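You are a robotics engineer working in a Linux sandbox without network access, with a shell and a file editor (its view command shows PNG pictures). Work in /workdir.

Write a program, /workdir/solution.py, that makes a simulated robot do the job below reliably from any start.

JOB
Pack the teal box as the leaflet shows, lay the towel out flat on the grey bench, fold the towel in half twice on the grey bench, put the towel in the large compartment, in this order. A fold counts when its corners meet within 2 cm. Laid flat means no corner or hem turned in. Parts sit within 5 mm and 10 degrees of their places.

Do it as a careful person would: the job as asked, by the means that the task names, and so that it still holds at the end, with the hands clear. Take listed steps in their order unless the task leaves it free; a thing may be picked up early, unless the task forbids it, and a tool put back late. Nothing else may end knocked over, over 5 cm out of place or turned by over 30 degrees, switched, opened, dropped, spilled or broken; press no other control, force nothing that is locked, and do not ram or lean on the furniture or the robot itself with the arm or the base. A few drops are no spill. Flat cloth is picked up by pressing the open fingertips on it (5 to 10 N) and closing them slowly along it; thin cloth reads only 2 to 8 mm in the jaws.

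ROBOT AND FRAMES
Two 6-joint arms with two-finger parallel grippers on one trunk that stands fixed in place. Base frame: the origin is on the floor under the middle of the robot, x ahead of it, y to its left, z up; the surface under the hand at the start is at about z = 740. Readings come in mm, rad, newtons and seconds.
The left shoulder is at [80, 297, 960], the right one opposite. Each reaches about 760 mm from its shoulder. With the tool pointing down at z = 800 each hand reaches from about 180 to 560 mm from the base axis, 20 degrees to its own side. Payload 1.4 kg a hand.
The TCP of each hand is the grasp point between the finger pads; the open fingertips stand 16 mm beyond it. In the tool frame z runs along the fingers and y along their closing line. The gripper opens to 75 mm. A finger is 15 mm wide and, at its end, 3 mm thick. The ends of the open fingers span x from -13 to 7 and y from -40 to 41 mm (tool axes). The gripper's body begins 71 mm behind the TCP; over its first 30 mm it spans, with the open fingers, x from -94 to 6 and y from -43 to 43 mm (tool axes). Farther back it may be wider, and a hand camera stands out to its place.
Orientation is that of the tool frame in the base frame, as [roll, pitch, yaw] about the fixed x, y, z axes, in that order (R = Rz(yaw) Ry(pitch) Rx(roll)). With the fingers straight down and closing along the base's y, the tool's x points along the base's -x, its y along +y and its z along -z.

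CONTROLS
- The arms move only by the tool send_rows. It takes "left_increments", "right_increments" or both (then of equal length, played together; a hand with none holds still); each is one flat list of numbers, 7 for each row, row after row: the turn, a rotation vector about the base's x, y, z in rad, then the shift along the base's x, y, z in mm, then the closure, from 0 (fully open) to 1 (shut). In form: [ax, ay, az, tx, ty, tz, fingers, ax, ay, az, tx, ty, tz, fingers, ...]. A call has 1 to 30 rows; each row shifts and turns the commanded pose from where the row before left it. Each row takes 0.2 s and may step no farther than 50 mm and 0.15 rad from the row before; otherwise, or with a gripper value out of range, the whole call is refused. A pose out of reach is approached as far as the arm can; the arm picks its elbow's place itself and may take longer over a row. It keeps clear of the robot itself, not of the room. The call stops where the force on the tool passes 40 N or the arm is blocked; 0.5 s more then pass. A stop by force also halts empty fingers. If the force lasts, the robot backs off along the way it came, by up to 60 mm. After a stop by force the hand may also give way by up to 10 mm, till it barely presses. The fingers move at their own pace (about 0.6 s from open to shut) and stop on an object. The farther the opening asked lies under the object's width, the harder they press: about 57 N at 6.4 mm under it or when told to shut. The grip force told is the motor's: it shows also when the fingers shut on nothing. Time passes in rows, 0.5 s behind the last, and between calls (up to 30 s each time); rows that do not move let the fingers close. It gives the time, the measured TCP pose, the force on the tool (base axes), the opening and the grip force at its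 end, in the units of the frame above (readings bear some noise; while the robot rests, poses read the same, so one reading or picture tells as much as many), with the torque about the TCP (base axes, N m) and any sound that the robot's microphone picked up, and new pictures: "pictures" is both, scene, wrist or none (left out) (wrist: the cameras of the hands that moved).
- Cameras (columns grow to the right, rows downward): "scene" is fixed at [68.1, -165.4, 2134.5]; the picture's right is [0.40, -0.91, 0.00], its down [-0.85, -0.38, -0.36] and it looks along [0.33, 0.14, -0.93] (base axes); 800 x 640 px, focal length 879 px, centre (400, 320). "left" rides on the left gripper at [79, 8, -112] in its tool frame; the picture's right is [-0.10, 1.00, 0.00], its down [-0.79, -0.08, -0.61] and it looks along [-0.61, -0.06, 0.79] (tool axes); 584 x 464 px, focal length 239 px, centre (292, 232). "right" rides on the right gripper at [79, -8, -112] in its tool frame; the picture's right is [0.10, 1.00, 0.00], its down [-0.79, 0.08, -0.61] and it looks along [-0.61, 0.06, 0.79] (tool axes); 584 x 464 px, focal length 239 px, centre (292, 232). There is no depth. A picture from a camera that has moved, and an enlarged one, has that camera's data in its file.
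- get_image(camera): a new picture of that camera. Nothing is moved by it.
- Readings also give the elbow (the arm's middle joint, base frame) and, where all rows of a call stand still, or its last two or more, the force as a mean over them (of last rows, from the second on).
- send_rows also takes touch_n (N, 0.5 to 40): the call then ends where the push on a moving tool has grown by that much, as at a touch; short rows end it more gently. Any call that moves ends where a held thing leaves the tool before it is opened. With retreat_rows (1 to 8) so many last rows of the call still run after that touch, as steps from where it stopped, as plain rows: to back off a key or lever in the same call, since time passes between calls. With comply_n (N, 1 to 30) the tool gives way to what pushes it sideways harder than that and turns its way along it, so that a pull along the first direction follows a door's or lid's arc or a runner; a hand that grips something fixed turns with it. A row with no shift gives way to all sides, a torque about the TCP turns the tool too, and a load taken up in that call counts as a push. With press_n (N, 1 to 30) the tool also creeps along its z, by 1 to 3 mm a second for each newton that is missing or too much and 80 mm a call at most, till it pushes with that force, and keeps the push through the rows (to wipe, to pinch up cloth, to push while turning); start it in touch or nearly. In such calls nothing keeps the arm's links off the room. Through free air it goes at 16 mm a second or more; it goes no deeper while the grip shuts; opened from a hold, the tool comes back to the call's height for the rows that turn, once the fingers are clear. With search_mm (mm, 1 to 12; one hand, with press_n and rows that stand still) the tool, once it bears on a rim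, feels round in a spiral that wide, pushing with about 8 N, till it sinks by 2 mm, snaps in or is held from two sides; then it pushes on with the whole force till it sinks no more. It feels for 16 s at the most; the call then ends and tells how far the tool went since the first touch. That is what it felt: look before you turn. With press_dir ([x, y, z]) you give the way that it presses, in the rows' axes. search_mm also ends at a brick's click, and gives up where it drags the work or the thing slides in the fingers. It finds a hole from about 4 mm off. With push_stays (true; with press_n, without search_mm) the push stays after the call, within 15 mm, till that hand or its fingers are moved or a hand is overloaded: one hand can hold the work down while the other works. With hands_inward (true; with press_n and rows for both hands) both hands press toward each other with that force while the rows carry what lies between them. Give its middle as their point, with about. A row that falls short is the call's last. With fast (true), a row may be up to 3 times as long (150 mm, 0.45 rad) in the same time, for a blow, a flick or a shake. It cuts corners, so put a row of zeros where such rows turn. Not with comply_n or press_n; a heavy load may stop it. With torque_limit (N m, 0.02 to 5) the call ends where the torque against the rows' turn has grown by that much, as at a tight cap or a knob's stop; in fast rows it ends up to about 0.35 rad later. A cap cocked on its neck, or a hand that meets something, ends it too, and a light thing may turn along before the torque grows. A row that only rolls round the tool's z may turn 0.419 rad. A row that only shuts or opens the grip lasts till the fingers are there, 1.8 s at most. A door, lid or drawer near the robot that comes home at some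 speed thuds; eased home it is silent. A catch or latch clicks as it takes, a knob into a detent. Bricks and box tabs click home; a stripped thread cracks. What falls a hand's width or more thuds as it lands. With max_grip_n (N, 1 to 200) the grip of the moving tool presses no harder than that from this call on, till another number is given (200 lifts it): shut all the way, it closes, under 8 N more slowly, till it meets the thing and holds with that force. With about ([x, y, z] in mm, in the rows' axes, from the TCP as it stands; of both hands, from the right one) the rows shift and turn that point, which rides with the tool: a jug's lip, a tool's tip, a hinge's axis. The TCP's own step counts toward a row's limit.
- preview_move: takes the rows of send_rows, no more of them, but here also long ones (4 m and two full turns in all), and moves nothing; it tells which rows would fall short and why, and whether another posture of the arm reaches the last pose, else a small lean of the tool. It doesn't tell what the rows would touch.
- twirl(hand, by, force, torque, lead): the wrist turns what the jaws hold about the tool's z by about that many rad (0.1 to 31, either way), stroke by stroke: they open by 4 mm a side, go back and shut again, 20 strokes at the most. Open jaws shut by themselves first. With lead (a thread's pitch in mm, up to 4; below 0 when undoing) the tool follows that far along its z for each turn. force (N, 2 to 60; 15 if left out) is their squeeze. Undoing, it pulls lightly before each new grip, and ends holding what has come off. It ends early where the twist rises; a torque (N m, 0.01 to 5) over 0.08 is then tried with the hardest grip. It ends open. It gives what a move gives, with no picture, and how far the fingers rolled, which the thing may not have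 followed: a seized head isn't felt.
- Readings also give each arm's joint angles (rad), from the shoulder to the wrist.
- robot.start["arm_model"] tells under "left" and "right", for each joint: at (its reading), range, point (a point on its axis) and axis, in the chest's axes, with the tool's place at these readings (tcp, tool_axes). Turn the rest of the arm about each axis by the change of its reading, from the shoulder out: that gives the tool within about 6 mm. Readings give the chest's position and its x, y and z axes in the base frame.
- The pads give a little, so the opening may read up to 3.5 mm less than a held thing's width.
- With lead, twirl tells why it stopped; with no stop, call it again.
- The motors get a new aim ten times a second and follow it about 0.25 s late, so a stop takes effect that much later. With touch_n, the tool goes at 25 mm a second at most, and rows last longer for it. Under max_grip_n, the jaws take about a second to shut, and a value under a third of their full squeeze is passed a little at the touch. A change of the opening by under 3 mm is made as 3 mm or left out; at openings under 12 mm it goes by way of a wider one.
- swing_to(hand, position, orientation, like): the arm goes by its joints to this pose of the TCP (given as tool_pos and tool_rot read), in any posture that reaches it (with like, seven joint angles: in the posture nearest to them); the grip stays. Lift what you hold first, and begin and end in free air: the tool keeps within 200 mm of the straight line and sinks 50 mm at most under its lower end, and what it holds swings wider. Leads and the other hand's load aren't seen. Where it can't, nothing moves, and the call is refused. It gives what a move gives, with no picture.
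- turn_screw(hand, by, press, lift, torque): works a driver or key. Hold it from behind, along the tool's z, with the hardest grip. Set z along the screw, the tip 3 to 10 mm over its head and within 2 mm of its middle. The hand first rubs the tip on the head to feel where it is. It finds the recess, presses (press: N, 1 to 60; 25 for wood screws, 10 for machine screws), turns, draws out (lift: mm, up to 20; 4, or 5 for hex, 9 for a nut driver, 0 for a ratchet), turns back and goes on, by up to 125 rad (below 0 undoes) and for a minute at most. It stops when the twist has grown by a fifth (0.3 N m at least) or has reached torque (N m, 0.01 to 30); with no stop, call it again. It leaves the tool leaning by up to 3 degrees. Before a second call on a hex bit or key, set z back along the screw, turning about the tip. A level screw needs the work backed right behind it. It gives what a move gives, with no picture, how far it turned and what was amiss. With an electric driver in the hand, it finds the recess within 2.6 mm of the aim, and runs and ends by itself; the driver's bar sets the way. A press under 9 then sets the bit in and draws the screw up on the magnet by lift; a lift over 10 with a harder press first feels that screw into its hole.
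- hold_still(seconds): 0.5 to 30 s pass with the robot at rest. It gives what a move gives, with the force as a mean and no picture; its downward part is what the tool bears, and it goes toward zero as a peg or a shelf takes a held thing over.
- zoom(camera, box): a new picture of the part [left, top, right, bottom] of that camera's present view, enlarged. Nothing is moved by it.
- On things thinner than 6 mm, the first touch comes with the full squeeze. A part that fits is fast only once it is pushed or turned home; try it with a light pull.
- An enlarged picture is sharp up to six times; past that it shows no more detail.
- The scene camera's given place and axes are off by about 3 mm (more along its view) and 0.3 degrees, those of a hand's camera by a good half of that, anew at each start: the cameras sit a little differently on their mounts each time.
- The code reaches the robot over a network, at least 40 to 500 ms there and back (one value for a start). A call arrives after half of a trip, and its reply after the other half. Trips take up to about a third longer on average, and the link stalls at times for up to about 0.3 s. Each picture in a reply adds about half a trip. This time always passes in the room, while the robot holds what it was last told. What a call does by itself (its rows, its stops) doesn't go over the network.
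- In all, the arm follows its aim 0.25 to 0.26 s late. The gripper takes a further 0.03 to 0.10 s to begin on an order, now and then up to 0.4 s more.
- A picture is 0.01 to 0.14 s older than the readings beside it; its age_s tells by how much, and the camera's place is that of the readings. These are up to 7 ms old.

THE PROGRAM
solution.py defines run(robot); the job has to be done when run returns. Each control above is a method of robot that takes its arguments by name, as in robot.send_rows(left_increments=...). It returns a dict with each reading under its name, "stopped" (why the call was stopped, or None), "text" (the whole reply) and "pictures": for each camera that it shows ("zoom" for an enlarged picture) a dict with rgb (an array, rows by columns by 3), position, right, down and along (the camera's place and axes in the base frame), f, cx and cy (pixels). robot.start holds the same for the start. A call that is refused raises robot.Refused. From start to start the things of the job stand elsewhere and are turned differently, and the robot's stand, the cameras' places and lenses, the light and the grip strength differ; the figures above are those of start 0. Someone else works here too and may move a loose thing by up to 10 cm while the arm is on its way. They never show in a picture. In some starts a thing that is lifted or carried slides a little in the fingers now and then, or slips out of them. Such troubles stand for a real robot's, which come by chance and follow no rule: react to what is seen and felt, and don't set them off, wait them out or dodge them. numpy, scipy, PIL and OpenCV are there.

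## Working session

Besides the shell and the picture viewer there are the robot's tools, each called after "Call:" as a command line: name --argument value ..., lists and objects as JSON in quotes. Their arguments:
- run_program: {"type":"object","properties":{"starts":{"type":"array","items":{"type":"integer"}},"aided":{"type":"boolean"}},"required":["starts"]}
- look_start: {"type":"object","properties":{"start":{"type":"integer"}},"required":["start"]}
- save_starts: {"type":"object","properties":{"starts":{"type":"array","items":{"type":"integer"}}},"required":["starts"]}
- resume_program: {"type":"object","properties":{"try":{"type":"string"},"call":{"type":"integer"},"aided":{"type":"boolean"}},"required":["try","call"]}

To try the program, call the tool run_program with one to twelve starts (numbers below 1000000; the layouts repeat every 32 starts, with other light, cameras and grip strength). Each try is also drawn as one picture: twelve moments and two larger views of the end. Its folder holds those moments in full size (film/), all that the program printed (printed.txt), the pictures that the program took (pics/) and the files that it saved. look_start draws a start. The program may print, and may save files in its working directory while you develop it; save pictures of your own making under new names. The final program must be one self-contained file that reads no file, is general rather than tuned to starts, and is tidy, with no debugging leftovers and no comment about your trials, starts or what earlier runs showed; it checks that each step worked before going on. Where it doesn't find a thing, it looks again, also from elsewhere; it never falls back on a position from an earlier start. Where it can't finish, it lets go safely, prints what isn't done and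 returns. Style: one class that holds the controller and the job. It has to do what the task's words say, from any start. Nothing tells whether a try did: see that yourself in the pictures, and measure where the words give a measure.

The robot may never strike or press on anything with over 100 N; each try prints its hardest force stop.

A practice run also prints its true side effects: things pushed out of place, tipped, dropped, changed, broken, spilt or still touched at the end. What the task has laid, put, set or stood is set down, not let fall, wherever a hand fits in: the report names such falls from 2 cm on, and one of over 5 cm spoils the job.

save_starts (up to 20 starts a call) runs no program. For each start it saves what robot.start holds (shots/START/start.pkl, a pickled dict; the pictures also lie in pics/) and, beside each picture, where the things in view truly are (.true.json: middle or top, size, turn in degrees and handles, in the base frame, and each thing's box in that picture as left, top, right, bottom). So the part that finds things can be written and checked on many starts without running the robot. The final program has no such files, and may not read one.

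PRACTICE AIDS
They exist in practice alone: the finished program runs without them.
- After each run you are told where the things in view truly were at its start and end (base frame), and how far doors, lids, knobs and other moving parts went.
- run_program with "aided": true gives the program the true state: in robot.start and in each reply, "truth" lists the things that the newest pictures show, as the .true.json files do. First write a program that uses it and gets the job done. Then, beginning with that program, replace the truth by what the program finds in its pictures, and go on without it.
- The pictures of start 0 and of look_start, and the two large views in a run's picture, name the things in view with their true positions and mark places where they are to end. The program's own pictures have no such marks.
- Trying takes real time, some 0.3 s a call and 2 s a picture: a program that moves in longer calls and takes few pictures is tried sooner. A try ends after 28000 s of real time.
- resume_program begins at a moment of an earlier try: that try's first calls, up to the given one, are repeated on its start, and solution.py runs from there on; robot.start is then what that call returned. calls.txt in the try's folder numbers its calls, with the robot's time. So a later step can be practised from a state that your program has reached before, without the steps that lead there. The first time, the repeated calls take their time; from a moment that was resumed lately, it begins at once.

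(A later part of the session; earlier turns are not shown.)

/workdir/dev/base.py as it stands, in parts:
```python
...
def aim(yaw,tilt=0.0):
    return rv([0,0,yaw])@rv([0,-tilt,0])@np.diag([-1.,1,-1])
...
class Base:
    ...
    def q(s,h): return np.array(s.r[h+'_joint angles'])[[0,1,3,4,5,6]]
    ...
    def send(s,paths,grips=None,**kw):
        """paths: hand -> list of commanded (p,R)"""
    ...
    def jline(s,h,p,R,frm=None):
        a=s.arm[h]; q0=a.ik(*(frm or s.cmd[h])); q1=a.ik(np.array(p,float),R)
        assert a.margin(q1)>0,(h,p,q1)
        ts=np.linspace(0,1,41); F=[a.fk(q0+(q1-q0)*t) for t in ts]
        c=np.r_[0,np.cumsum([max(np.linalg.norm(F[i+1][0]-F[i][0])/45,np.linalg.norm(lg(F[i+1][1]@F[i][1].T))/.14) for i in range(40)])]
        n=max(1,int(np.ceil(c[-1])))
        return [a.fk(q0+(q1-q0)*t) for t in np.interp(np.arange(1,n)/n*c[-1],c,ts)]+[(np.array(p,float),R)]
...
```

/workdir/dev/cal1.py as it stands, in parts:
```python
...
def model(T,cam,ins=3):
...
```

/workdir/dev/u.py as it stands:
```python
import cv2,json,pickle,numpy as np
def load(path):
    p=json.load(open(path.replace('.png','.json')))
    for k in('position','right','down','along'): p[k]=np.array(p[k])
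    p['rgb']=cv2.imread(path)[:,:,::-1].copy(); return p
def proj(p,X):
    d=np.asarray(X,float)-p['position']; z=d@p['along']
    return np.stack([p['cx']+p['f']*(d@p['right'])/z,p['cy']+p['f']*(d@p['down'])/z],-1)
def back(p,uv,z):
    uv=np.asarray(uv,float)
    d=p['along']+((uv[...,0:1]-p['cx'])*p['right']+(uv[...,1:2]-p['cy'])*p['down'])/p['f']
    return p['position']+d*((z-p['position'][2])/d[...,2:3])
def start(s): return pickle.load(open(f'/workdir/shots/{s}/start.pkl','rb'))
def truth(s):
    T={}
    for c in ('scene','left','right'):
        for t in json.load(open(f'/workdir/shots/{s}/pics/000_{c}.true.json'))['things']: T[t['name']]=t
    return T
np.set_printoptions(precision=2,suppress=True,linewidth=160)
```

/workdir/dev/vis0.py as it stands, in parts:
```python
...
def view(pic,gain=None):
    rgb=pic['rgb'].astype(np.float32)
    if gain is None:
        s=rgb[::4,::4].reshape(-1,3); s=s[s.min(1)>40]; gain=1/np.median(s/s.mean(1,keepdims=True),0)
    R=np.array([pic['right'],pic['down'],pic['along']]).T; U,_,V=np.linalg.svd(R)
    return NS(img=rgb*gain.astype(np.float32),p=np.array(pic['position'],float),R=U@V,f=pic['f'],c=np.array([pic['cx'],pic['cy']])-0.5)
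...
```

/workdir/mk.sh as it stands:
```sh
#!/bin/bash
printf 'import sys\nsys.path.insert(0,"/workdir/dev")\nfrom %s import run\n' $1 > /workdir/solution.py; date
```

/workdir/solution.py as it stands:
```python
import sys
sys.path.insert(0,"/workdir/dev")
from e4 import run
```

```bash
mkdir -p /workdir/src; cd /workdir/src; cat > a_head.py <<'E'
"""Pack the bath gift box, then lay out, fold and stow the towel.

Lengths are in mm and angles in rad. A pose is a 4 x 4 matrix in the base frame, as the scene
camera sees it. The arms' readings are corrected with what the hand cameras see of the box.
"""
import itertools
from types import SimpleNamespace as Record

import cv2
import numpy as np

DEG = np.pi / 180
UP = np.array([0.0, 0.0, 1.0])
HANDS = ('left', 'right')
BENCH = 740.0

# The robot.
OPEN = 75.0
FRICTION_LAG = np.array([0.3, 1.25, 0.9, 0.85, 0.85, 0.75]) * DEG
JOINT_GIVE = np.array([0.4, 0.08, 0.06, 0.06, 0.2, 0.15])
PLATE_FRONT, PLATE_SIDE, PLATE_TOP = 162.0, 430.0, 852.0
FINGER_OUTLINE = [(7, 16, 3), (-7, 16, 3), (7, 4, 5), (-13, 4, 5), (7, -10, 8), (-21, -10, 8),
                  (7, -25, 11), (-31, -25, 11), (7, -40, 14), (-45, -40, 14), (7, -55, 18),
                  (-66, -55, 18)]
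HOVER, TRAVEL_HEIGHT = 70.0, 890.0

# The gift set. In the box's and the inlay's frame x points to the far wall and y to the left.
BOX_SIZE, WALL = (302.0, 206.0, 36.0), 3.0
DIVIDER_X, SMALL_X, LARGE_X = 53.5, 101.5, -48.0
SIZES = {'inlay': (90.0, 197.0, 20.0), 'bottle': (26.0, 26.0, 64.0), 'soap': (24.0, 42.0, 44.0)}
HOLE_SIZES = {'bottle': (29.0, 29.0), 'soap': (27.0, 45.0)}
LEAFLET = {
    'red': ('bottle', 21.5, -70.5),
    'green': ('bottle', 21.5, -23.5),
    'blue': ('bottle', 21.5, 23.5),
    'orange': ('bottle', 21.5, 70.5),
    'cream': ('soap', -21.5, -63.0),
    'pink': ('soap', -21.5, 0.0),
    'purple': ('soap', -21.5, 63.0),
}
# Colours as log(red / green), log(blue / green), once the picture is white-balanced.
COLOURS = {
    'red': (0.68, 0.08), 'green': (-0.46, -0.24), 'blue': (-0.24, 0.47), 'orange': (0.58, -0.5),
    'cream': (0.065, -0.16), 'pink': (0.4, 0.15), 'purple': (0.41, 0.68), 'gold': (0.17, -0.7),
    'teal': (-0.8, 0.05), 'towel': (0.49, 0.21),
}
E
cat > b_geom.py <<'E'


# ---------------------------------------------------------------- geometry

def unit(v):
    return v / (np.linalg.norm(v, axis=-1, keepdims=True) + 1e-12)


def rotation(vector):
    return cv2.Rodrigues(np.array(vector, float))[0]


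def rotation_vector(matrix):
    axis = (matrix - matrix.T)[[2, 0, 1], [1, 2, 0]] / 2
    cosine = (np.trace(matrix) - 1) / 2
    if cosine < -0.9:
        return cv2.Rodrigues(np.ascontiguousarray(matrix))[0].ravel()
    return unit(axis) * np.arctan2(np.linalg.norm(axis), cosine)


def pose(position=(0, 0, 0), turn=None):
    result = np.eye(4)
    result[:3, 3] = position
    if turn is not None:
        result[:3, :3] = turn
    return result


def level_pose(x, y, z, yaw=0.0):
    return pose((x, y, z), rotation(UP * yaw))


def tool_pose(position, yaw, tilt=0.0):
    """The tool with its fingers down, leaning by tilt toward the heading yaw."""
    return pose(position, rotation(UP * yaw) @ rotation((0, -tilt, 0)) @ np.diag([-1.0, 1, -1]))


def heading(vector):
    return np.arctan2(vector[1], vector[0])


def wrap(angle):
    return (angle + np.pi) % (2 * np.pi) - np.pi


def transform(frame, points):
    return np.asarray(points, float) @ frame[:3, :3].T + frame[:3, 3]


def shifted(frame, shift):
    return pose(frame[:3, 3] + shift, frame[:3, :3])


def nudged(frame, step):
    """The pose turned about its origin by step[:3] and shifted by step[3:], in base axes."""
    return pose(frame[:3, 3] + step[3:], rotation(step[:3]) @ frame[:3, :3])


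def gap(target, frame):
    """The step that nudges frame to target."""
    return np.r_[rotation_vector(target[:3, :3] @ frame[:3, :3].T), target[:3, 3] - frame[:3, 3]]


def line(start, end, step=30.0, turn=0.1):
    """Poses on the straight way from start (left out) to end."""
    way = gap(end, start)
    count = int(np.ceil(max(np.linalg.norm(way[3:]) / step, np.linalg.norm(way[:3]) / turn, 1)))
    return [nudged(start, way * (i + 1) / count) for i in range(count)]


def rectangle(x, y, length, width, z):
    signs = np.array([(-1, -1, 0), (1, -1, 0), (1, 1, 0), (-1, 1, 0)])
    return (x, y, z) + signs * (length / 2, width / 2, 0)


def ring(radius, z, count=24):
    angles = np.arange(count) * 2 * np.pi / count
    return np.c_[radius * np.cos(angles), radius * np.sin(angles), np.full(count, z)]


def block_corners(centre, half):
    return np.array(centre) + np.array(list(itertools.product((-1, 1), repeat=3))) * half


def along_outline(corners, spacing, closed=True):
    """Evenly spaced points on a polygon and its direction at each."""
    corners = np.vstack([corners, corners[:1]]) if closed else np.asarray(corners)
    sides = np.diff(corners, axis=0)
    ends = np.r_[0, np.cumsum(np.linalg.norm(sides, axis=1))]
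    at = np.arange(spacing / 2, ends[-1], spacing)
    side = np.searchsorted(ends, at) - 1
    directions = unit(sides[side])
    return corners[side] + directions * (at - ends[side])[:, None], directions


def jacobian(function, x, step=1e-4):
    """How the pose function(x) is nudged by each element of x."""
    here = function(x)
    return np.array([gap(function(x + step * e), here) / step for e in np.eye(len(x))]).T


# ---------------------------------------------------------------- kinematics

def measure_arm(model, chest):
    """Link lengths and joint ranges out of the robot's own arm model."""
    joints = [0, 1, 3, 4, 5, 6]
    points = np.array(model['point'])[joints] + chest
    axes = unit(np.array(model['axis'])[joints])
    upper, lower = points[2] - points[1], points[3] - points[2]
    wrist = points[4] + axes[4] * ((points[3] - points[4]) @ axes[4])
    return Record(
        base=np.r_[points[0, :2], points[1, 2]],
        side=np.sign(axes[0, 2]),
        limits=np.array(model['range'])[joints],
        lengths=np.linalg.norm([(points[1] - points[0]) * (1, 1, 0), upper, lower,
                                wrist - points[3]], axis=1),
        straight=model['at'][3] - np.arccos(unit(upper) @ unit(lower)),
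        reach=np.array(model['tool_axes']) @ (np.array(model['tcp']) + chest - wrist))


def forward(arm, q):
    """The tool's pose at the joint angles q."""
    out = np.array([np.cos(q[0]), arm.side * np.sin(q[0]), 0])
    pitches = np.array([np.pi / 2, q[1], q[1] + q[2] - arm.straight, q[1] + q[2] + q[3]])
    links = np.outer(np.sin(pitches), out) + np.outer(np.cos(pitches), UP)
    swing, roll = arm.side * (np.pi / 2 - q[4]), arm.side * q[5]
    across = np.array([-out[1], out[0], 0])
    z = links[3] * np.cos(swing) + across * np.sin(swing)
    x0 = out * np.cos(pitches[3]) - UP * np.sin(pitches[3])
    y0 = across * np.cos(swing) - links[3] * np.sin(swing)
    axes = np.array([x0 * np.cos(roll) + y0 * np.sin(roll),
                     y0 * np.cos(roll) - x0 * np.sin(roll), z]).T
    return pose(arm.base + arm.lengths @ links + axes @ arm.reach, axes)


def inverse(arm, tools):
    """Joint angles for one tool pose or an array of them; a straight elbow where out of reach."""
    x, z = tools[..., :3, 0], tools[..., :3, 2]
    wrist = tools[..., :3, 3] - tools[..., :3, :3] @ arm.reach - arm.base
    yaw = np.arctan2(wrist[..., 1], wrist[..., 0])
    out = np.stack([np.cos(yaw), np.sin(yaw), 0 * yaw], -1)
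    swing = np.arcsin(np.clip(np.cross(out, z)[..., 2], -1, 1))
    pitch = np.arctan2((z * out).sum(-1), z[..., 2]) % (2 * np.pi)
    offset, upper, lower, link = arm.lengths
    ahead = np.hypot(wrist[..., 0], wrist[..., 1]) - offset - link * np.sin(pitch)
    above = wrist[..., 2] - link * np.cos(pitch)
    cosine = (ahead ** 2 + above ** 2 - upper ** 2 - lower ** 2) / (2 * upper * lower)
    bend = np.arccos(np.clip(cosine, -1, 1))
    shoulder = (np.arctan2(ahead, above)
                - np.arctan2(lower * np.sin(bend), upper + lower * np.cos(bend)))
    elbow = bend + arm.straight
    x0 = out * np.cos(pitch)[..., None] - UP * np.sin(pitch)[..., None]
    roll = np.arctan2((np.cross(x0, x) * z).sum(-1), (x0 * x).sum(-1))
    return np.stack([arm.side * yaw, shoulder, elbow, pitch - shoulder - elbow,
                     np.pi / 2 - arm.side * swing, arm.side * roll], -1)


def slack(arm, q):
    """How far the joints are from their nearest end, or the elbow from being straight."""
    ends = np.minimum(q - arm.limits[:, 0], arm.limits[:, 1] - q).min(-1)
    return np.minimum(ends, (q[..., 2] - arm.straight - 0.2) / 3)


def hand_points(opening):
    """Points on the outside of the hand and its camera, in the tool frame."""
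    fingers = [(x, side * (opening / 2 + share * thick), z) for x, z, thick in FINGER_OUTLINE
               for side in (-1, 1) for share in (0, 1)]
    body = itertools.product((6, -27, -60, -94), np.linspace(-56, 56, 8), (-71, -105))
    camera = block_corners((86, 0, -121), (15, 22, 15))
    boom = [(x, 0, -118) for x in (25, 45, 65)] + [(86, 0, -100), (104, 0, -121)]
    wrist = [(-44 + 45 * np.cos(a), 45 * np.sin(a), -165) for a in np.arange(8) * np.pi / 4]
    return np.vstack([fingers, list(body), camera, boom, wrist, [(-135, 0, -175)]])


def hand_blocks(tool, opening):
    """The hand as blocks (frame, centre, half size) that hide things from a camera."""
    fingers = [(tool, (x, side * (opening / 2 + thick), z), (wide, thick + 1, long))
               for x, z, wide, thick, long in ((-2, 4, 10, 3, 13), (-14, -28, 22, 7, 19),
                                               (-43, -59, 50, 12, 12)) for side in (-1, 1)]
    return fingers + [(tool, (-44, 0, -125), (52, 62, 55))]


# ---------------------------------------------------------------- the things' shapes

def new_thing(name, kind, frame=None):
    return Record(name=name, kind=kind, pose=frame)


def body_points(kind):
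    """Points whose convex hull is the coloured body of a bottle or a soap."""
    if kind == 'bottle':
        return np.vstack([ring(11.5, -32), ring(13, -30), ring(13, 14), ring(9, 19.5)])
    inner = block_corners((0, 0, 0), np.array(SIZES['soap']) / 2 - 2.5)
    directions = [d for d in itertools.product((0, 1), repeat=3) if any(d)]
    return np.vstack([inner + 2.5 * np.sign(inner) * unit(np.array(d)) for d in directions])


def solid_blocks(thing):
    """A thing as blocks (frame, centre, half size); a part's body comes first."""
    if thing.kind == 'box':
        length, width, height = np.array(BOX_SIZE) / 2
        blocks = [((x, 0, height), (WALL / 2, width, height))
                  for x in (WALL / 2 - length, DIVIDER_X, length - WALL / 2)]
        blocks += [((0, side * (width - WALL / 2), height), (length, WALL / 2, height))
                   for side in (-1, 1)]
        blocks.append(((0, 0, WALL / 2), (length, width, WALL / 2)))
    elif thing.kind == 'bottle':
        blocks = [((0, 0, -7), (12.5, 12.5, 25)), ((0, 0, 25), (8.5, 8.5, 7))]
    else:
        blocks = [((0, 0, 0), np.array(SIZES[thing.kind]) / 2)]
    return [(thing.pose, centre, half) for centre, half in blocks]


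def hidden(points, eye, blocks):
    """Which points the blocks hide from the eye."""
    result = np.zeros(len(points), bool)
    for frame, centre, half in blocks:
        origin = (eye - frame[:3, 3]) @ frame[:3, :3] - centre
        rays = (points - eye) @ frame[:3, :3] + 1e-9
        a, b = (-np.array(half) - origin) / rays, (np.array(half) - origin) / rays
        enter, leave = np.minimum(a, b).max(1), np.maximum(a, b).min(1)
        result |= (enter < leave) & (leave > 0) & (enter < 0.99)
    return result


def outlines(thing, view):
    """The thing's edges as (points, directions, colour), with that colour on their left."""
    eye = transform(np.linalg.inv(thing.pose), view.pose[:3, 3])
    if thing.kind == 'box':
        length, width, height = BOX_SIZE
        rim = rectangle(0, 0, length, width, height)
        opening = rectangle(0, 0, length - 2 * WALL, width - 2 * WALL, height)[::-1]
        divider = rectangle(DIVIDER_X, 0, WALL, width - 2 * WALL, height)
        edges = [(along_outline(opening, 5), 'teal'), (along_outline(divider, 6), 'white')]
        for a, b in zip(rim, np.roll(rim, -1, 0)):
            drop = UP * height * ((eye - a) @ np.cross(b - a, UP) > 0)
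            edges.append((along_outline([a - drop, b - drop], 5, closed=False), 'teal'))
    elif thing.kind == 'inlay':
        length, width, height = SIZES['inlay']
        loops = [rectangle(x, y, *HOLE_SIZES[kind], height / 2)[::-1]
                 for kind, x, y in LEAFLET.values()]
        loops.append(rectangle(0, 0, length, width, height / 2))
        edges = [(along_outline(loop, 3.5), 'white') for loop in loops]
    else:
        points = body_points(thing.kind)
        pixels = project(view, transform(thing.pose, points)).astype(np.float32)
        hull = cv2.convexHull(pixels, clockwise=True, returnPoints=False).ravel()
        edges = [(along_outline(points[hull], 1.5), thing.name)]
    return [(transform(thing.pose, points), directions @ thing.pose[:3, :3].T, colour)
            for (points, directions), colour in edges]
E
cat > c_vis.py <<'E'


# ---------------------------------------------------------------- pictures

def white_balance(rgb):
    """Gains that turn the picture's prevailing greys into a neutral mid grey."""
    pixels = rgb[::3, ::3].reshape(-1, 3).astype(float)
    pixels = pixels[(pixels.min(1) > 0.6 * np.median(pixels)) & (pixels.max(1) < 250)] + 1
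    tints = np.log(pixels / pixels.mean(1, keepdims=True))
    tint = np.median(tints, 0)
    for _ in range(3):
        distance = np.linalg.norm(tints - tint, axis=1)
        tint = np.median(tints[distance <= np.percentile(distance, 50)], 0)
    return 115 / np.median(pixels.mean(1)) / np.exp(tint)


def make_view(picture, gains=None):
    gains = white_balance(picture['rgb']) if gains is None else gains
    u, _, vt = np.linalg.svd(np.array([picture['right'], picture['down'], picture['along']]).T)
    image = cv2.GaussianBlur((picture['rgb'] * gains).astype(np.float32), (0, 0), 0.7)
    return Record(image=image, gains=gains, pose=pose(picture['position'], u @ vt), channels={},
                  focal=picture['f'], centre=np.array([picture['cx'], picture['cy']]) - 0.5,
                  size=np.array(image.shape[1::-1]))


def project(view, points):
    local = (points - view.pose[:3, 3]) @ view.pose[:3, :3]
    return view.centre + view.focal * local[..., :2] / np.maximum(local[..., 2:], 1.0)


def cast(view, pixels, z):
    """Where the rays through these pixels meet the level z."""
    slopes = (np.asarray(pixels, float) - view.centre) / view.focal
    rays = np.concatenate([slopes, np.ones_like(slopes[..., :1])], -1) @ view.pose[:3, :3].T
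    return view.pose[:3, 3] + rays * (z - view.pose[2, 3]) / rays[..., 2:]


def sample(image, pixels, border=cv2.BORDER_REPLICATE):
    pixels = pixels.astype(np.float32)
    return cv2.remap(image, pixels[..., 0], pixels[..., 1], cv2.INTER_LINEAR, borderMode=border)


def top_view(view, image, corner, shape, cell, z):
    """The image as seen from straight above at level z; rows run along x, columns along y."""
    rows, columns = np.indices(shape)
    points = np.stack([corner[0] + rows * cell, corner[1] + columns * cell, np.full(shape, z)], -1)
    return sample(image, project(view, points), cv2.BORDER_CONSTANT)


def tints(image):
    logs = np.log(np.maximum(image, 0) + 4)
    return logs[..., [0, 2]] - logs[..., [1]]


def likeness(view, colour):
    """From 0 to 1, how well each pixel matches the colour, whatever its shade."""
    if 'tints' not in view.channels:
        view.channels['tints'] = tints(view.image)
    tint = view.channels['tints']
    if colour == 'white':
        return (np.clip(2 - np.linalg.norm(tint, axis=2) / 0.06, 0, 1)
                * np.clip((view.image.mean(2) - 115) / 30, 0, 1))
    wanted = np.array(COLOURS[colour], np.float32)
    depth = np.linalg.norm(wanted)
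    share = tint @ wanted / depth ** 2
    off = np.abs(tint @ (wanted[::-1] * np.float32([1, -1]))) / depth
    return (np.clip((share - 0.35) / 0.25, 0, 1) * np.clip((1.7 - share) / 0.3, 0, 1)
            * np.clip(2 - off / (0.025 + 0.08 * depth), 0, 1))


def contrast(view, colour):
    """A linear mix of the picture's channels in which the colour stands out from grey."""
    if colour not in view.channels:
        if colour == 'white':
            mix = np.full(3, 0.17)
        else:
            mix = np.exp(np.insert(COLOURS[colour], 1, 0))
            mix = unit(mix - mix.mean()) * (2.0 if colour == 'cream' else 1.3)
        view.channels[colour] = view.image @ mix.astype(np.float32)
    return view.channels[colour]


def find_steps(image, pixels, normals, reach):
    """Offset and height of the best rise of the image along each normal."""
    offsets = np.arange(-reach - 1.5, reach + 1.6, 0.5)
    tangents = normals[:, ::-1] * (-1, 1)
    profile = sum(sample(image, (pixels + k * tangents)[:, None]
                         + offsets[None, :, None] * normals[:, None]) for k in (-1.5, 0, 1.5)) / 3
    rise, offsets = profile[:, 4:] - profile[:, :-4], offsets[2:-2]
    best = np.argmax(rise * np.exp(-0.5 * (offsets / reach) ** 2), 1).clip(1, len(offsets) - 2)
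    before, peak, after = (rise[np.arange(len(best)), best + k] for k in (-1, 0, 1))
    between = np.clip(0.5 * (before - after) / np.minimum(before - 2 * peak + after, -1e-6), -1, 1)
    return offsets[best] + 0.5 * between, peak


def edge_errors(view, thing, blocks, reach):
    """For the thing's edge points in sight: offset in pixels, weight, and slope against a nudge."""
    eye, axes = view.pose[:3, 3], view.pose[:3, :3]
    own = solid_blocks(thing)[1:] if thing.kind == 'bottle' else []
    found = [np.zeros((0, 8))]
    for points, directions, colour in outlines(thing, view):
        pixels, depths = project(view, points), (points - eye) @ axes[:, 2]
        seen = (depths > 20) & (pixels > 3).all(1) & (pixels < view.size - 4).all(1)
        seen &= ~hidden(points, eye, blocks + own)
        if not seen.any():
            continue
        points, pixels, depths = points[seen], pixels[seen], depths[seen]
        normals = unit(project(view, points + directions[seen]) - pixels)[:, ::-1] * (1, -1)
        offsets, heights = find_steps(contrast(view, colour), pixels, normals, reach)
        slopes = np.c_[normals * view.focal, -(normals * (pixels - view.centre)).sum(1)]
        slopes = slopes / depths[:, None] @ axes.T
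        found.append(np.c_[offsets, np.clip((heights - 1.5) / 3, 0, 1),
                           np.cross(points - thing.pose[:3, 3], slopes), slopes])
    found = np.vstack(found)
    return found[:, 0], found[:, 1], found[:, 2:]


def spread(tilt, yaw, shift, height):
    """Covariance of a pose, from its standard deviations in degrees and mm."""
    return np.diag([tilt * DEG, tilt * DEG, yaw * DEG, shift, shift, height]) ** 2


EXACT = spread(0.003, 0.003, 0.01, 0.01)


def register(view, things, spreads, camera_spread=EXACT, blocks=(), reach=10, tries=1):
    """Fit the camera's pose and the things' poses to the edges in the picture.

    Returns the camera's step and covariance, the things' new poses, and for each thing how many
    edge points should be in sight and which share of them is where the fit puts it.
    """
    covariance = np.zeros((6 + 6 * len(things),) * 2)
    for i, block in enumerate([camera_spread, *spreads]):
        covariance[6 * i:6 * i + 6, 6 * i:6 * i + 6] = block
    prior, scatter = np.linalg.inv(covariance), np.linalg.cholesky(covariance)
    random, best = np.random.default_rng(0), None
    for attempt in range(tries):
        x = scatter @ random.standard_normal(len(prior)) * (attempt > 0)
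        for radius in np.geomspace(reach, 2, 7):
            moved = Record(**{**vars(view), 'pose': nudged(view.pose, x[:6])})
            bodies = [new_thing(t.name, t.kind, nudged(t.pose, x[6 * i + 6:6 * i + 12]))
                      for i, t in enumerate(things)]
            errors = []
            for i, body in enumerate(bodies):
                others = [b for other in bodies if other is not body for b in solid_blocks(other)]
                offsets, weights, slopes = edge_errors(moved, body, others + list(blocks), radius)
                rows = np.zeros((len(offsets), len(x)))
                rows[:, 6 * i + 6:6 * i + 12] = slopes
                lever = body.pose[:3, 3] - moved.pose[:3, 3]
                rows[:, :6] = -np.c_[slopes[:, :3] + np.cross(lever, slopes[:, 3:]), slopes[:, 3:]]
                errors.append((offsets, weights, rows))
            offsets, weights, rows = (np.concatenate(part) for part in zip(*errors))
            step = np.zeros(len(x))
            for _ in range(4):
                trust = 0.4 * weights / (1 + ((offsets - rows @ step) / (radius / 3)) ** 2)
                information = prior + rows.T @ (rows * trust[:, None])
                step = np.linalg.solve(information, rows.T @ (trust * offsets) - prior @ x)
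            x = x + step
        hits = np.array([(w * (np.abs(o - r @ step) < 1.2)).sum() for o, w, r in errors])
        counts = np.array([len(o) for o, _, _ in errors])
        score = hits.sum() - 0.3 * counts.sum() - x @ prior @ x
        if best is None or score > best.score:
            best = Record(score=score, step=x[:6], covariance=np.linalg.inv(information)[:6, :6],
                          poses=[nudged(t.pose, x[6 * i + 6:6 * i + 12])
                                 for i, t in enumerate(things)],
                          counts=counts, shares=hits / np.maximum(counts, 1))
    return best


def match_outline(top, corner, cell, draw, yaws):
    """Score, place and yaw at which the pattern that draw(frame) makes best fits a top view."""
    best = (-1.0, None, None)
    for yaw in yaws:
        pattern = draw(level_pose(0, 0, 0, yaw))
        scores = cv2.matchTemplate(top, pattern, cv2.TM_CCOEFF_NORMED)
        cells = np.array(np.unravel_index(np.argmax(scores), scores.shape))
        if scores.max() > best[0]:
            best = (scores.max(), corner + (cells + np.array(pattern.shape) // 2) * cell, yaw)
    return best


def paint(layers, frame, cell):
    """A top view of polygons with grey values, just large enough to hold the first."""
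    half = (np.abs(transform(frame, layers[0][0])[:, :2]).max(0) / cell).astype(int) + 1
    canvas = np.zeros(2 * half + 1, np.float32)
    for polygon, value in layers:
        cells = transform(frame, polygon)[:, :2] / cell + half
        cv2.fillConvexPoly(canvas, np.int32(cells[:, ::-1] * 16), value, shift=4)
    return canvas


def detect_box(view):
    corner, cell, (length, width, height) = np.array([60.0, -250.0]), 3.0, BOX_SIZE
    top = top_view(view, likeness(view, 'teal'), corner, (260, 320), cell, BENCH + height)
    layers = [(rectangle(0, 0, length + 2 * grow, width + 2 * grow, 0), value)
              for grow, value in ((14, 0.0), (4, 1.0), (-7, 0.0))]
    score, place, yaw = match_outline(cv2.GaussianBlur(top, (0, 0), 1) + 1e-3 * (top == 0), corner,
                                      cell, lambda frame: paint(layers, frame, cell),
                                      np.arange(-40, 41, 4) * DEG)
    return level_pose(*place, BENCH, yaw) if score > 0.25 else None


def detect_inlay(view, level):
    corner, cell, (length, width, height) = np.array([100.0, -450.0]), 2.5, SIZES['inlay']
    top = np.log(top_view(view, view.image.mean(2), corner, (310, 460), cell, level + height) + 30)
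    top = np.clip(top - cv2.GaussianBlur(top, (0, 0), 12), -0.25, 0.25)
    layers = [(rectangle(0, 0, length + 8, width + 8, 0), 0.0),
              (rectangle(0, 0, length - 2, width - 2, 0), 1.0)]
    layers += [(rectangle(x, y, *(np.array(HOLE_SIZES[kind]) - 2), 0), -1.0)
               for kind, x, y in LEAFLET.values()]
    score, place, yaw = match_outline(top, corner, cell, lambda frame: paint(layers, frame, cell),
                                      np.arange(0, 360, 5) * DEG)
    return score, level_pose(*place, level + height / 2, yaw)


def resting_poses(kind):
    """The ways a part can rest, as poses over a point of the surface; upright ones first."""
    x, y, z = np.array(SIZES[kind]) / 2
    on_side = pose((0, 0, x), rotation((0, np.pi / 2, 0)))
    if kind == 'bottle':
        ways = [(pose((0, 0, z)), [0]), (on_side, range(0, 360, 15))]
    else:
        on_end = pose((0, 0, y), rotation((np.pi / 2, 0, 0)))
        ways = [(way, range(0, 180, 15)) for way in (pose((0, 0, z)), on_side, on_end)]
    return [level_pose(0, 0, 0, yaw * DEG) @ way for way, yaws in ways for yaw in yaws]


def part_pattern(view, kind, frame, radius):
    """Masks of a part's body, its cap or band and its surroundings, centred on its middle."""
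    def fill(points, value):
        pixels = project(view, transform(frame, points)) - project(view, frame[:3, 3]) + radius
        cv2.fillConvexPoly(labels, cv2.convexHull(np.int32(pixels * 16)), value, shift=4)

    labels = np.zeros((2 * radius + 1,) * 2, np.uint8)
    eye = transform(np.linalg.inv(frame), view.pose[:3, 3])
    if kind == 'bottle':
        layers = [(body_points(kind), 1), (np.vstack([ring(8, 20), ring(8, 32)]), 2)]
        layers = layers if eye[2] > 0 else layers[::-1]
    else:
        x, _, z = np.array(SIZES[kind]) / 2
        layers = [(body_points(kind), 1),
                  (block_corners((np.sign(eye[0]) * x, 0, 0), (0, 4.5, z - 1)), 2),
                  (block_corners((0, 0, np.sign(eye[2]) * z), (x - 1, 4.5, 0)), 2)]
    for points, value in layers:
        fill(points, value)
    border = cv2.dilate(labels, np.ones((radius // 6 * 2 + 1,) * 2, np.uint8)) > 0
    masks = [labels == 1, labels == 2, border & (labels == 0)]
    return [mask.astype(np.float32) / max(mask.sum(), 1) for mask in masks]


def detect_part(view, thing, support):
    """Score and pose of the best match of a bottle or soap; support(x, y) is the level there."""
    body = likeness(view, thing.name)
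    mark = likeness(view, 'white' if thing.kind == 'bottle' else 'gold')
    solid = cv2.morphologyEx(np.uint8(body > 0.5), cv2.MORPH_OPEN, np.ones((3, 3), np.uint8))
    count, _, stats, centres = cv2.connectedComponentsWithStats(
        cv2.dilate(solid, np.ones((7, 7), np.uint8)))
    best = (0.0, None)
    for i in 1 + np.argsort(-stats[1:, 4])[:12]:
        spot = cast(view, centres[i], BENCH + 25)
        level = support(*spot[:2])
        if level is None:
            continue
        radius = int(46 * view.focal / np.linalg.norm(spot - view.pose[:3, 3]))
        low = np.maximum(stats[i, :2] - radius, 0)
        window = np.s_[low[1]:stats[i, 1] + stats[i, 3] + radius,
                       low[0]:stats[i, 0] + stats[i, 2] + radius]
        for way in resting_poses(thing.kind):
            masks = part_pattern(view, thing.kind, shifted(way, (*spot[:2], level)), radius)
            inside, marked, around = (
                cv2.filter2D(image[window], -1, mask, borderType=cv2.BORDER_CONSTANT)
                for image, mask in zip((body, mark, body), masks))
            if thing.kind == 'bottle':
                scores = (inside - around) * (0.75 + 0.25 * marked)
            else:
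                scores = (inside - 0.7 * around) * (0.3 + 0.7 * marked)
            scores -= 0.04 * (way[2, 2] < 0.5)
            if scores.max() > best[0]:
                pixel = np.unravel_index(np.argmax(scores), scores.shape)[::-1] + low
                best = (scores.max(), pose(cast(view, pixel, level + way[2, 3]), way[:3, :3]))
    return best
E
cat > /workdir/build.sh <<'E'
#!/bin/bash
cd /workdir/src; cat [a-z]_*.py > /workdir/dev/main.py
E
chmod +x /workdir/build.sh; /workdir/build.sh
cd /workdir/dev; cat > e5.py <<'E'
from base import *
def run(robot):
    b=Base(robot); D=np.radians
    P={}
    for h,s in(('left',1),('right',-1)):
        P[h]=b.jline(h,[60+300*np.cos(D(78)),s*(300+300*np.sin(D(78))),960],aim(s*D(78),D(10)))
    b.send(P); robot.get_image(camera='scene')
E
/workdir/mk.sh e5; python3 - <<'E'
from main import *
from u import start,truth
import time
m=start(0)['arm_model']
for h in HANDS:
    a=measure_arm(m[h],np.array([0,0,960.]))
    for s in (1,9):
        S=start(s); q=np.array(S[h+'_joint angles'])[[0,1,3,4,5,6]]; print(forward(a,q)[:3,3]-S[h+'_tool_pos'],np.abs(inverse(a,forward(a,q+.3))-q-.3).max())
for s in range(0,32,3):
    v=make_view(start(s)['pictures']['scene']); T=truth(s); t=time.time()
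    B=detect_box(v); sc,I=detect_inlay(v,BENCH)
    print(s,None if B is None else (B[:2,3]-T['teal box']['centre'][:2],round(heading(B[:,0])/DEG)),round(sc,2),I[:2,3]-T['foam inlay']['centre'][:2],round(wrap(heading(I[:,0])-(T['foam inlay']['yaw']+90)*DEG)/DEG),end=' ')
    for n,(k,_,_) in LEAFLET.items():
        sc,P=detect_part(v,new_thing(n,k),lambda x,y:BENCH if 130<x<800 else None); t0=[x for kk,x in T.items() if kk.startswith(n) and k in kk][0]
        print(n[:2],round(float(sc),2),None if P is None else int(np.linalg.norm(P[:2,3]-t0['centre'][:2])),end=' ')
    print(round(time.time()-t,1))
E
```

```text
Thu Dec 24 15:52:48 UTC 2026
[0.21 0.08 0.03] 3.885780586188048e-16
[ 0.12 -0.48  0.14] 9.43689570931383e-16
[-0.49 -0.32 -0.12] 7.216449660063518e-16
[-0.39 -0.07 -0.18] 6.106226635438361e-16Traceback (most recent call last):
  File "<stdin>", line 11, in <module>
  File "/workdir/dev/main.py", line 493, in detect_box
    score, place, yaw = match_outline(cv2.GaussianBlur(top, (0, 0), 1) + 1e-3 * (top == 0), corner,
                        ~~~~~~~~~~~~~^^^^^^^^^^^^^^^^^^^^^^^^^^^^^^^^^^^^^^^^^^^^^^^^^^^^^^^^^^^^^^
                                      cell, lambda frame: paint(layers, frame, cell),
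                                      ^^^^^^^^^^^^^^^^^^^^^^^^^^^^^^^^^^^^^^^^^^^^^^^
                                      np.arange(-40, 41, 4) * DEG)
                                      ^^^^^^^^^^^^^^^^^^^^^^^^^^^^
  File "/workdir/dev/main.py", line 471, in match_outline
    scores = cv2.matchTemplate(top, pattern, cv2.TM_CCOEFF_NORMED)
cv2.error: OpenCV(4.12.0) /io/opencv/modules/imgproc/src/templmatch.cpp:1168: error: (-215:Assertion failed) (depth == CV_8U || depth == CV_32F) && type == _templ.type() && _img.dims() <= 2 in function 'matchTemplate'
```

```bash
cd /workdir; ls; ls dev src runs; cat build.sh mk.sh; cat src/a_head.py
```

```text
build.sh
dev
mk.sh
pics
runs
shots
solution.py
src
start0
dev:
__pycache__
base.py
cal1.py
cal2.py
cal24.pkl
cal3.py
cal4.pkl
cal4.txt
cal6.pkl
cal6.txt
cal7.pkl
cal7.txt
e1.py
e2.py
e3.py
e4.py
e5.py
main.py
mont.py
sheet.py
sheet0.jpg
sheet12.jpg
sheet16.jpg
sheet20.jpg
sheet24.jpg
sheet28.jpg
sheet4.jpg
sheet8.jpg
t.jpg
t.png
u.py
vis0.py

runs:
002_start1
004_start0
005_start4
006_start24
007_start4
007_start6
007_start7
008_start7
009_start30

src:
a_head.py
b_geom.py
c_vis.py
#!/bin/bash
cd /workdir/src; cat [a-z]_*.py > /workdir/dev/main.py
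#!/bin/bash
printf 'import sys\nsys.path.insert(0,"/workdir/dev")\nfrom %s import run\n' $1 > /workdir/solution.py; date
"""Pack the bath gift box, then lay out, fold and stow the towel.

Lengths are in mm and angles in rad. A pose is a 4 x 4 matrix in the base frame, as the scene
camera sees it. The arms' readings are corrected with what the hand cameras see of the box.
"""
import itertools
from types import SimpleNamespace as Record

import cv2
import numpy as np

DEG = np.pi / 180
UP = np.array([0.0, 0.0, 1.0])
HANDS = ('left', 'right')
BENCH = 740.0

# The robot.
OPEN = 75.0
FRICTION_LAG = np.array([0.3, 1.25, 0.9, 0.85, 0.85, 0.75]) * DEG
JOINT_GIVE = np.array([0.4, 0.08, 0.06, 0.06, 0.2, 0.15])
PLATE_FRONT, PLATE_SIDE, PLATE_TOP = 162.0, 430.0, 852.0
FINGER_OUTLINE = [(7, 16, 3), (-7, 16, 3), (7, 4, 5), (-13, 4, 5), (7, -10, 8), (-21, -10, 8),
                  (7, -25, 11), (-31, -25, 11), (7, -40, 14), (-45, -40, 14), (7, -55, 18),
                  (-66, -55, 18)]
HOVER, TRAVEL_HEIGHT = 70.0, 890.0

# The gift set. In the box's and the inlay's frame x points to the far wall and y to the left.
BOX_SIZE, WALL = (302.0, 206.0, 36.0), 3.0
DIVIDER_X, SMALL_X, LARGE_X = 53.5, 101.5, -48.0
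SIZES = {'inlay': (90.0, 197.0, 20.0), 'bottle': (26.0, 26.0, 64.0), 'soap': (24.0, 42.0, 44.0)}
HOLE_SIZES = {'bottle': (29.0, 29.0), 'soap': (27.0, 45.0)}
LEAFLET = {
    'red': ('bottle', 21.5, -70.5),
    'green': ('bottle', 21.5, -23.5),
    'blue': ('bottle', 21.5, 23.5),
    'orange': ('bottle', 21.5, 70.5),
    'cream': ('soap', -21.5, -63.0),
    'pink': ('soap', -21.5, 0.0),
    'purple': ('soap', -21.5, 63.0),
}
# Colours as log(red / green), log(blue / green), once the picture is white-balanced.
COLOURS = {
    'red': (0.68, 0.08), 'green': (-0.46, -0.24), 'blue': (-0.24, 0.47), 'orange': (0.58, -0.5),
    'cream': (0.065, -0.16), 'pink': (0.4, 0.15), 'purple': (0.41, 0.68), 'gold': (0.17, -0.7),
    'teal': (-0.8, 0.05), 'towel': (0.49, 0.21),
}
```

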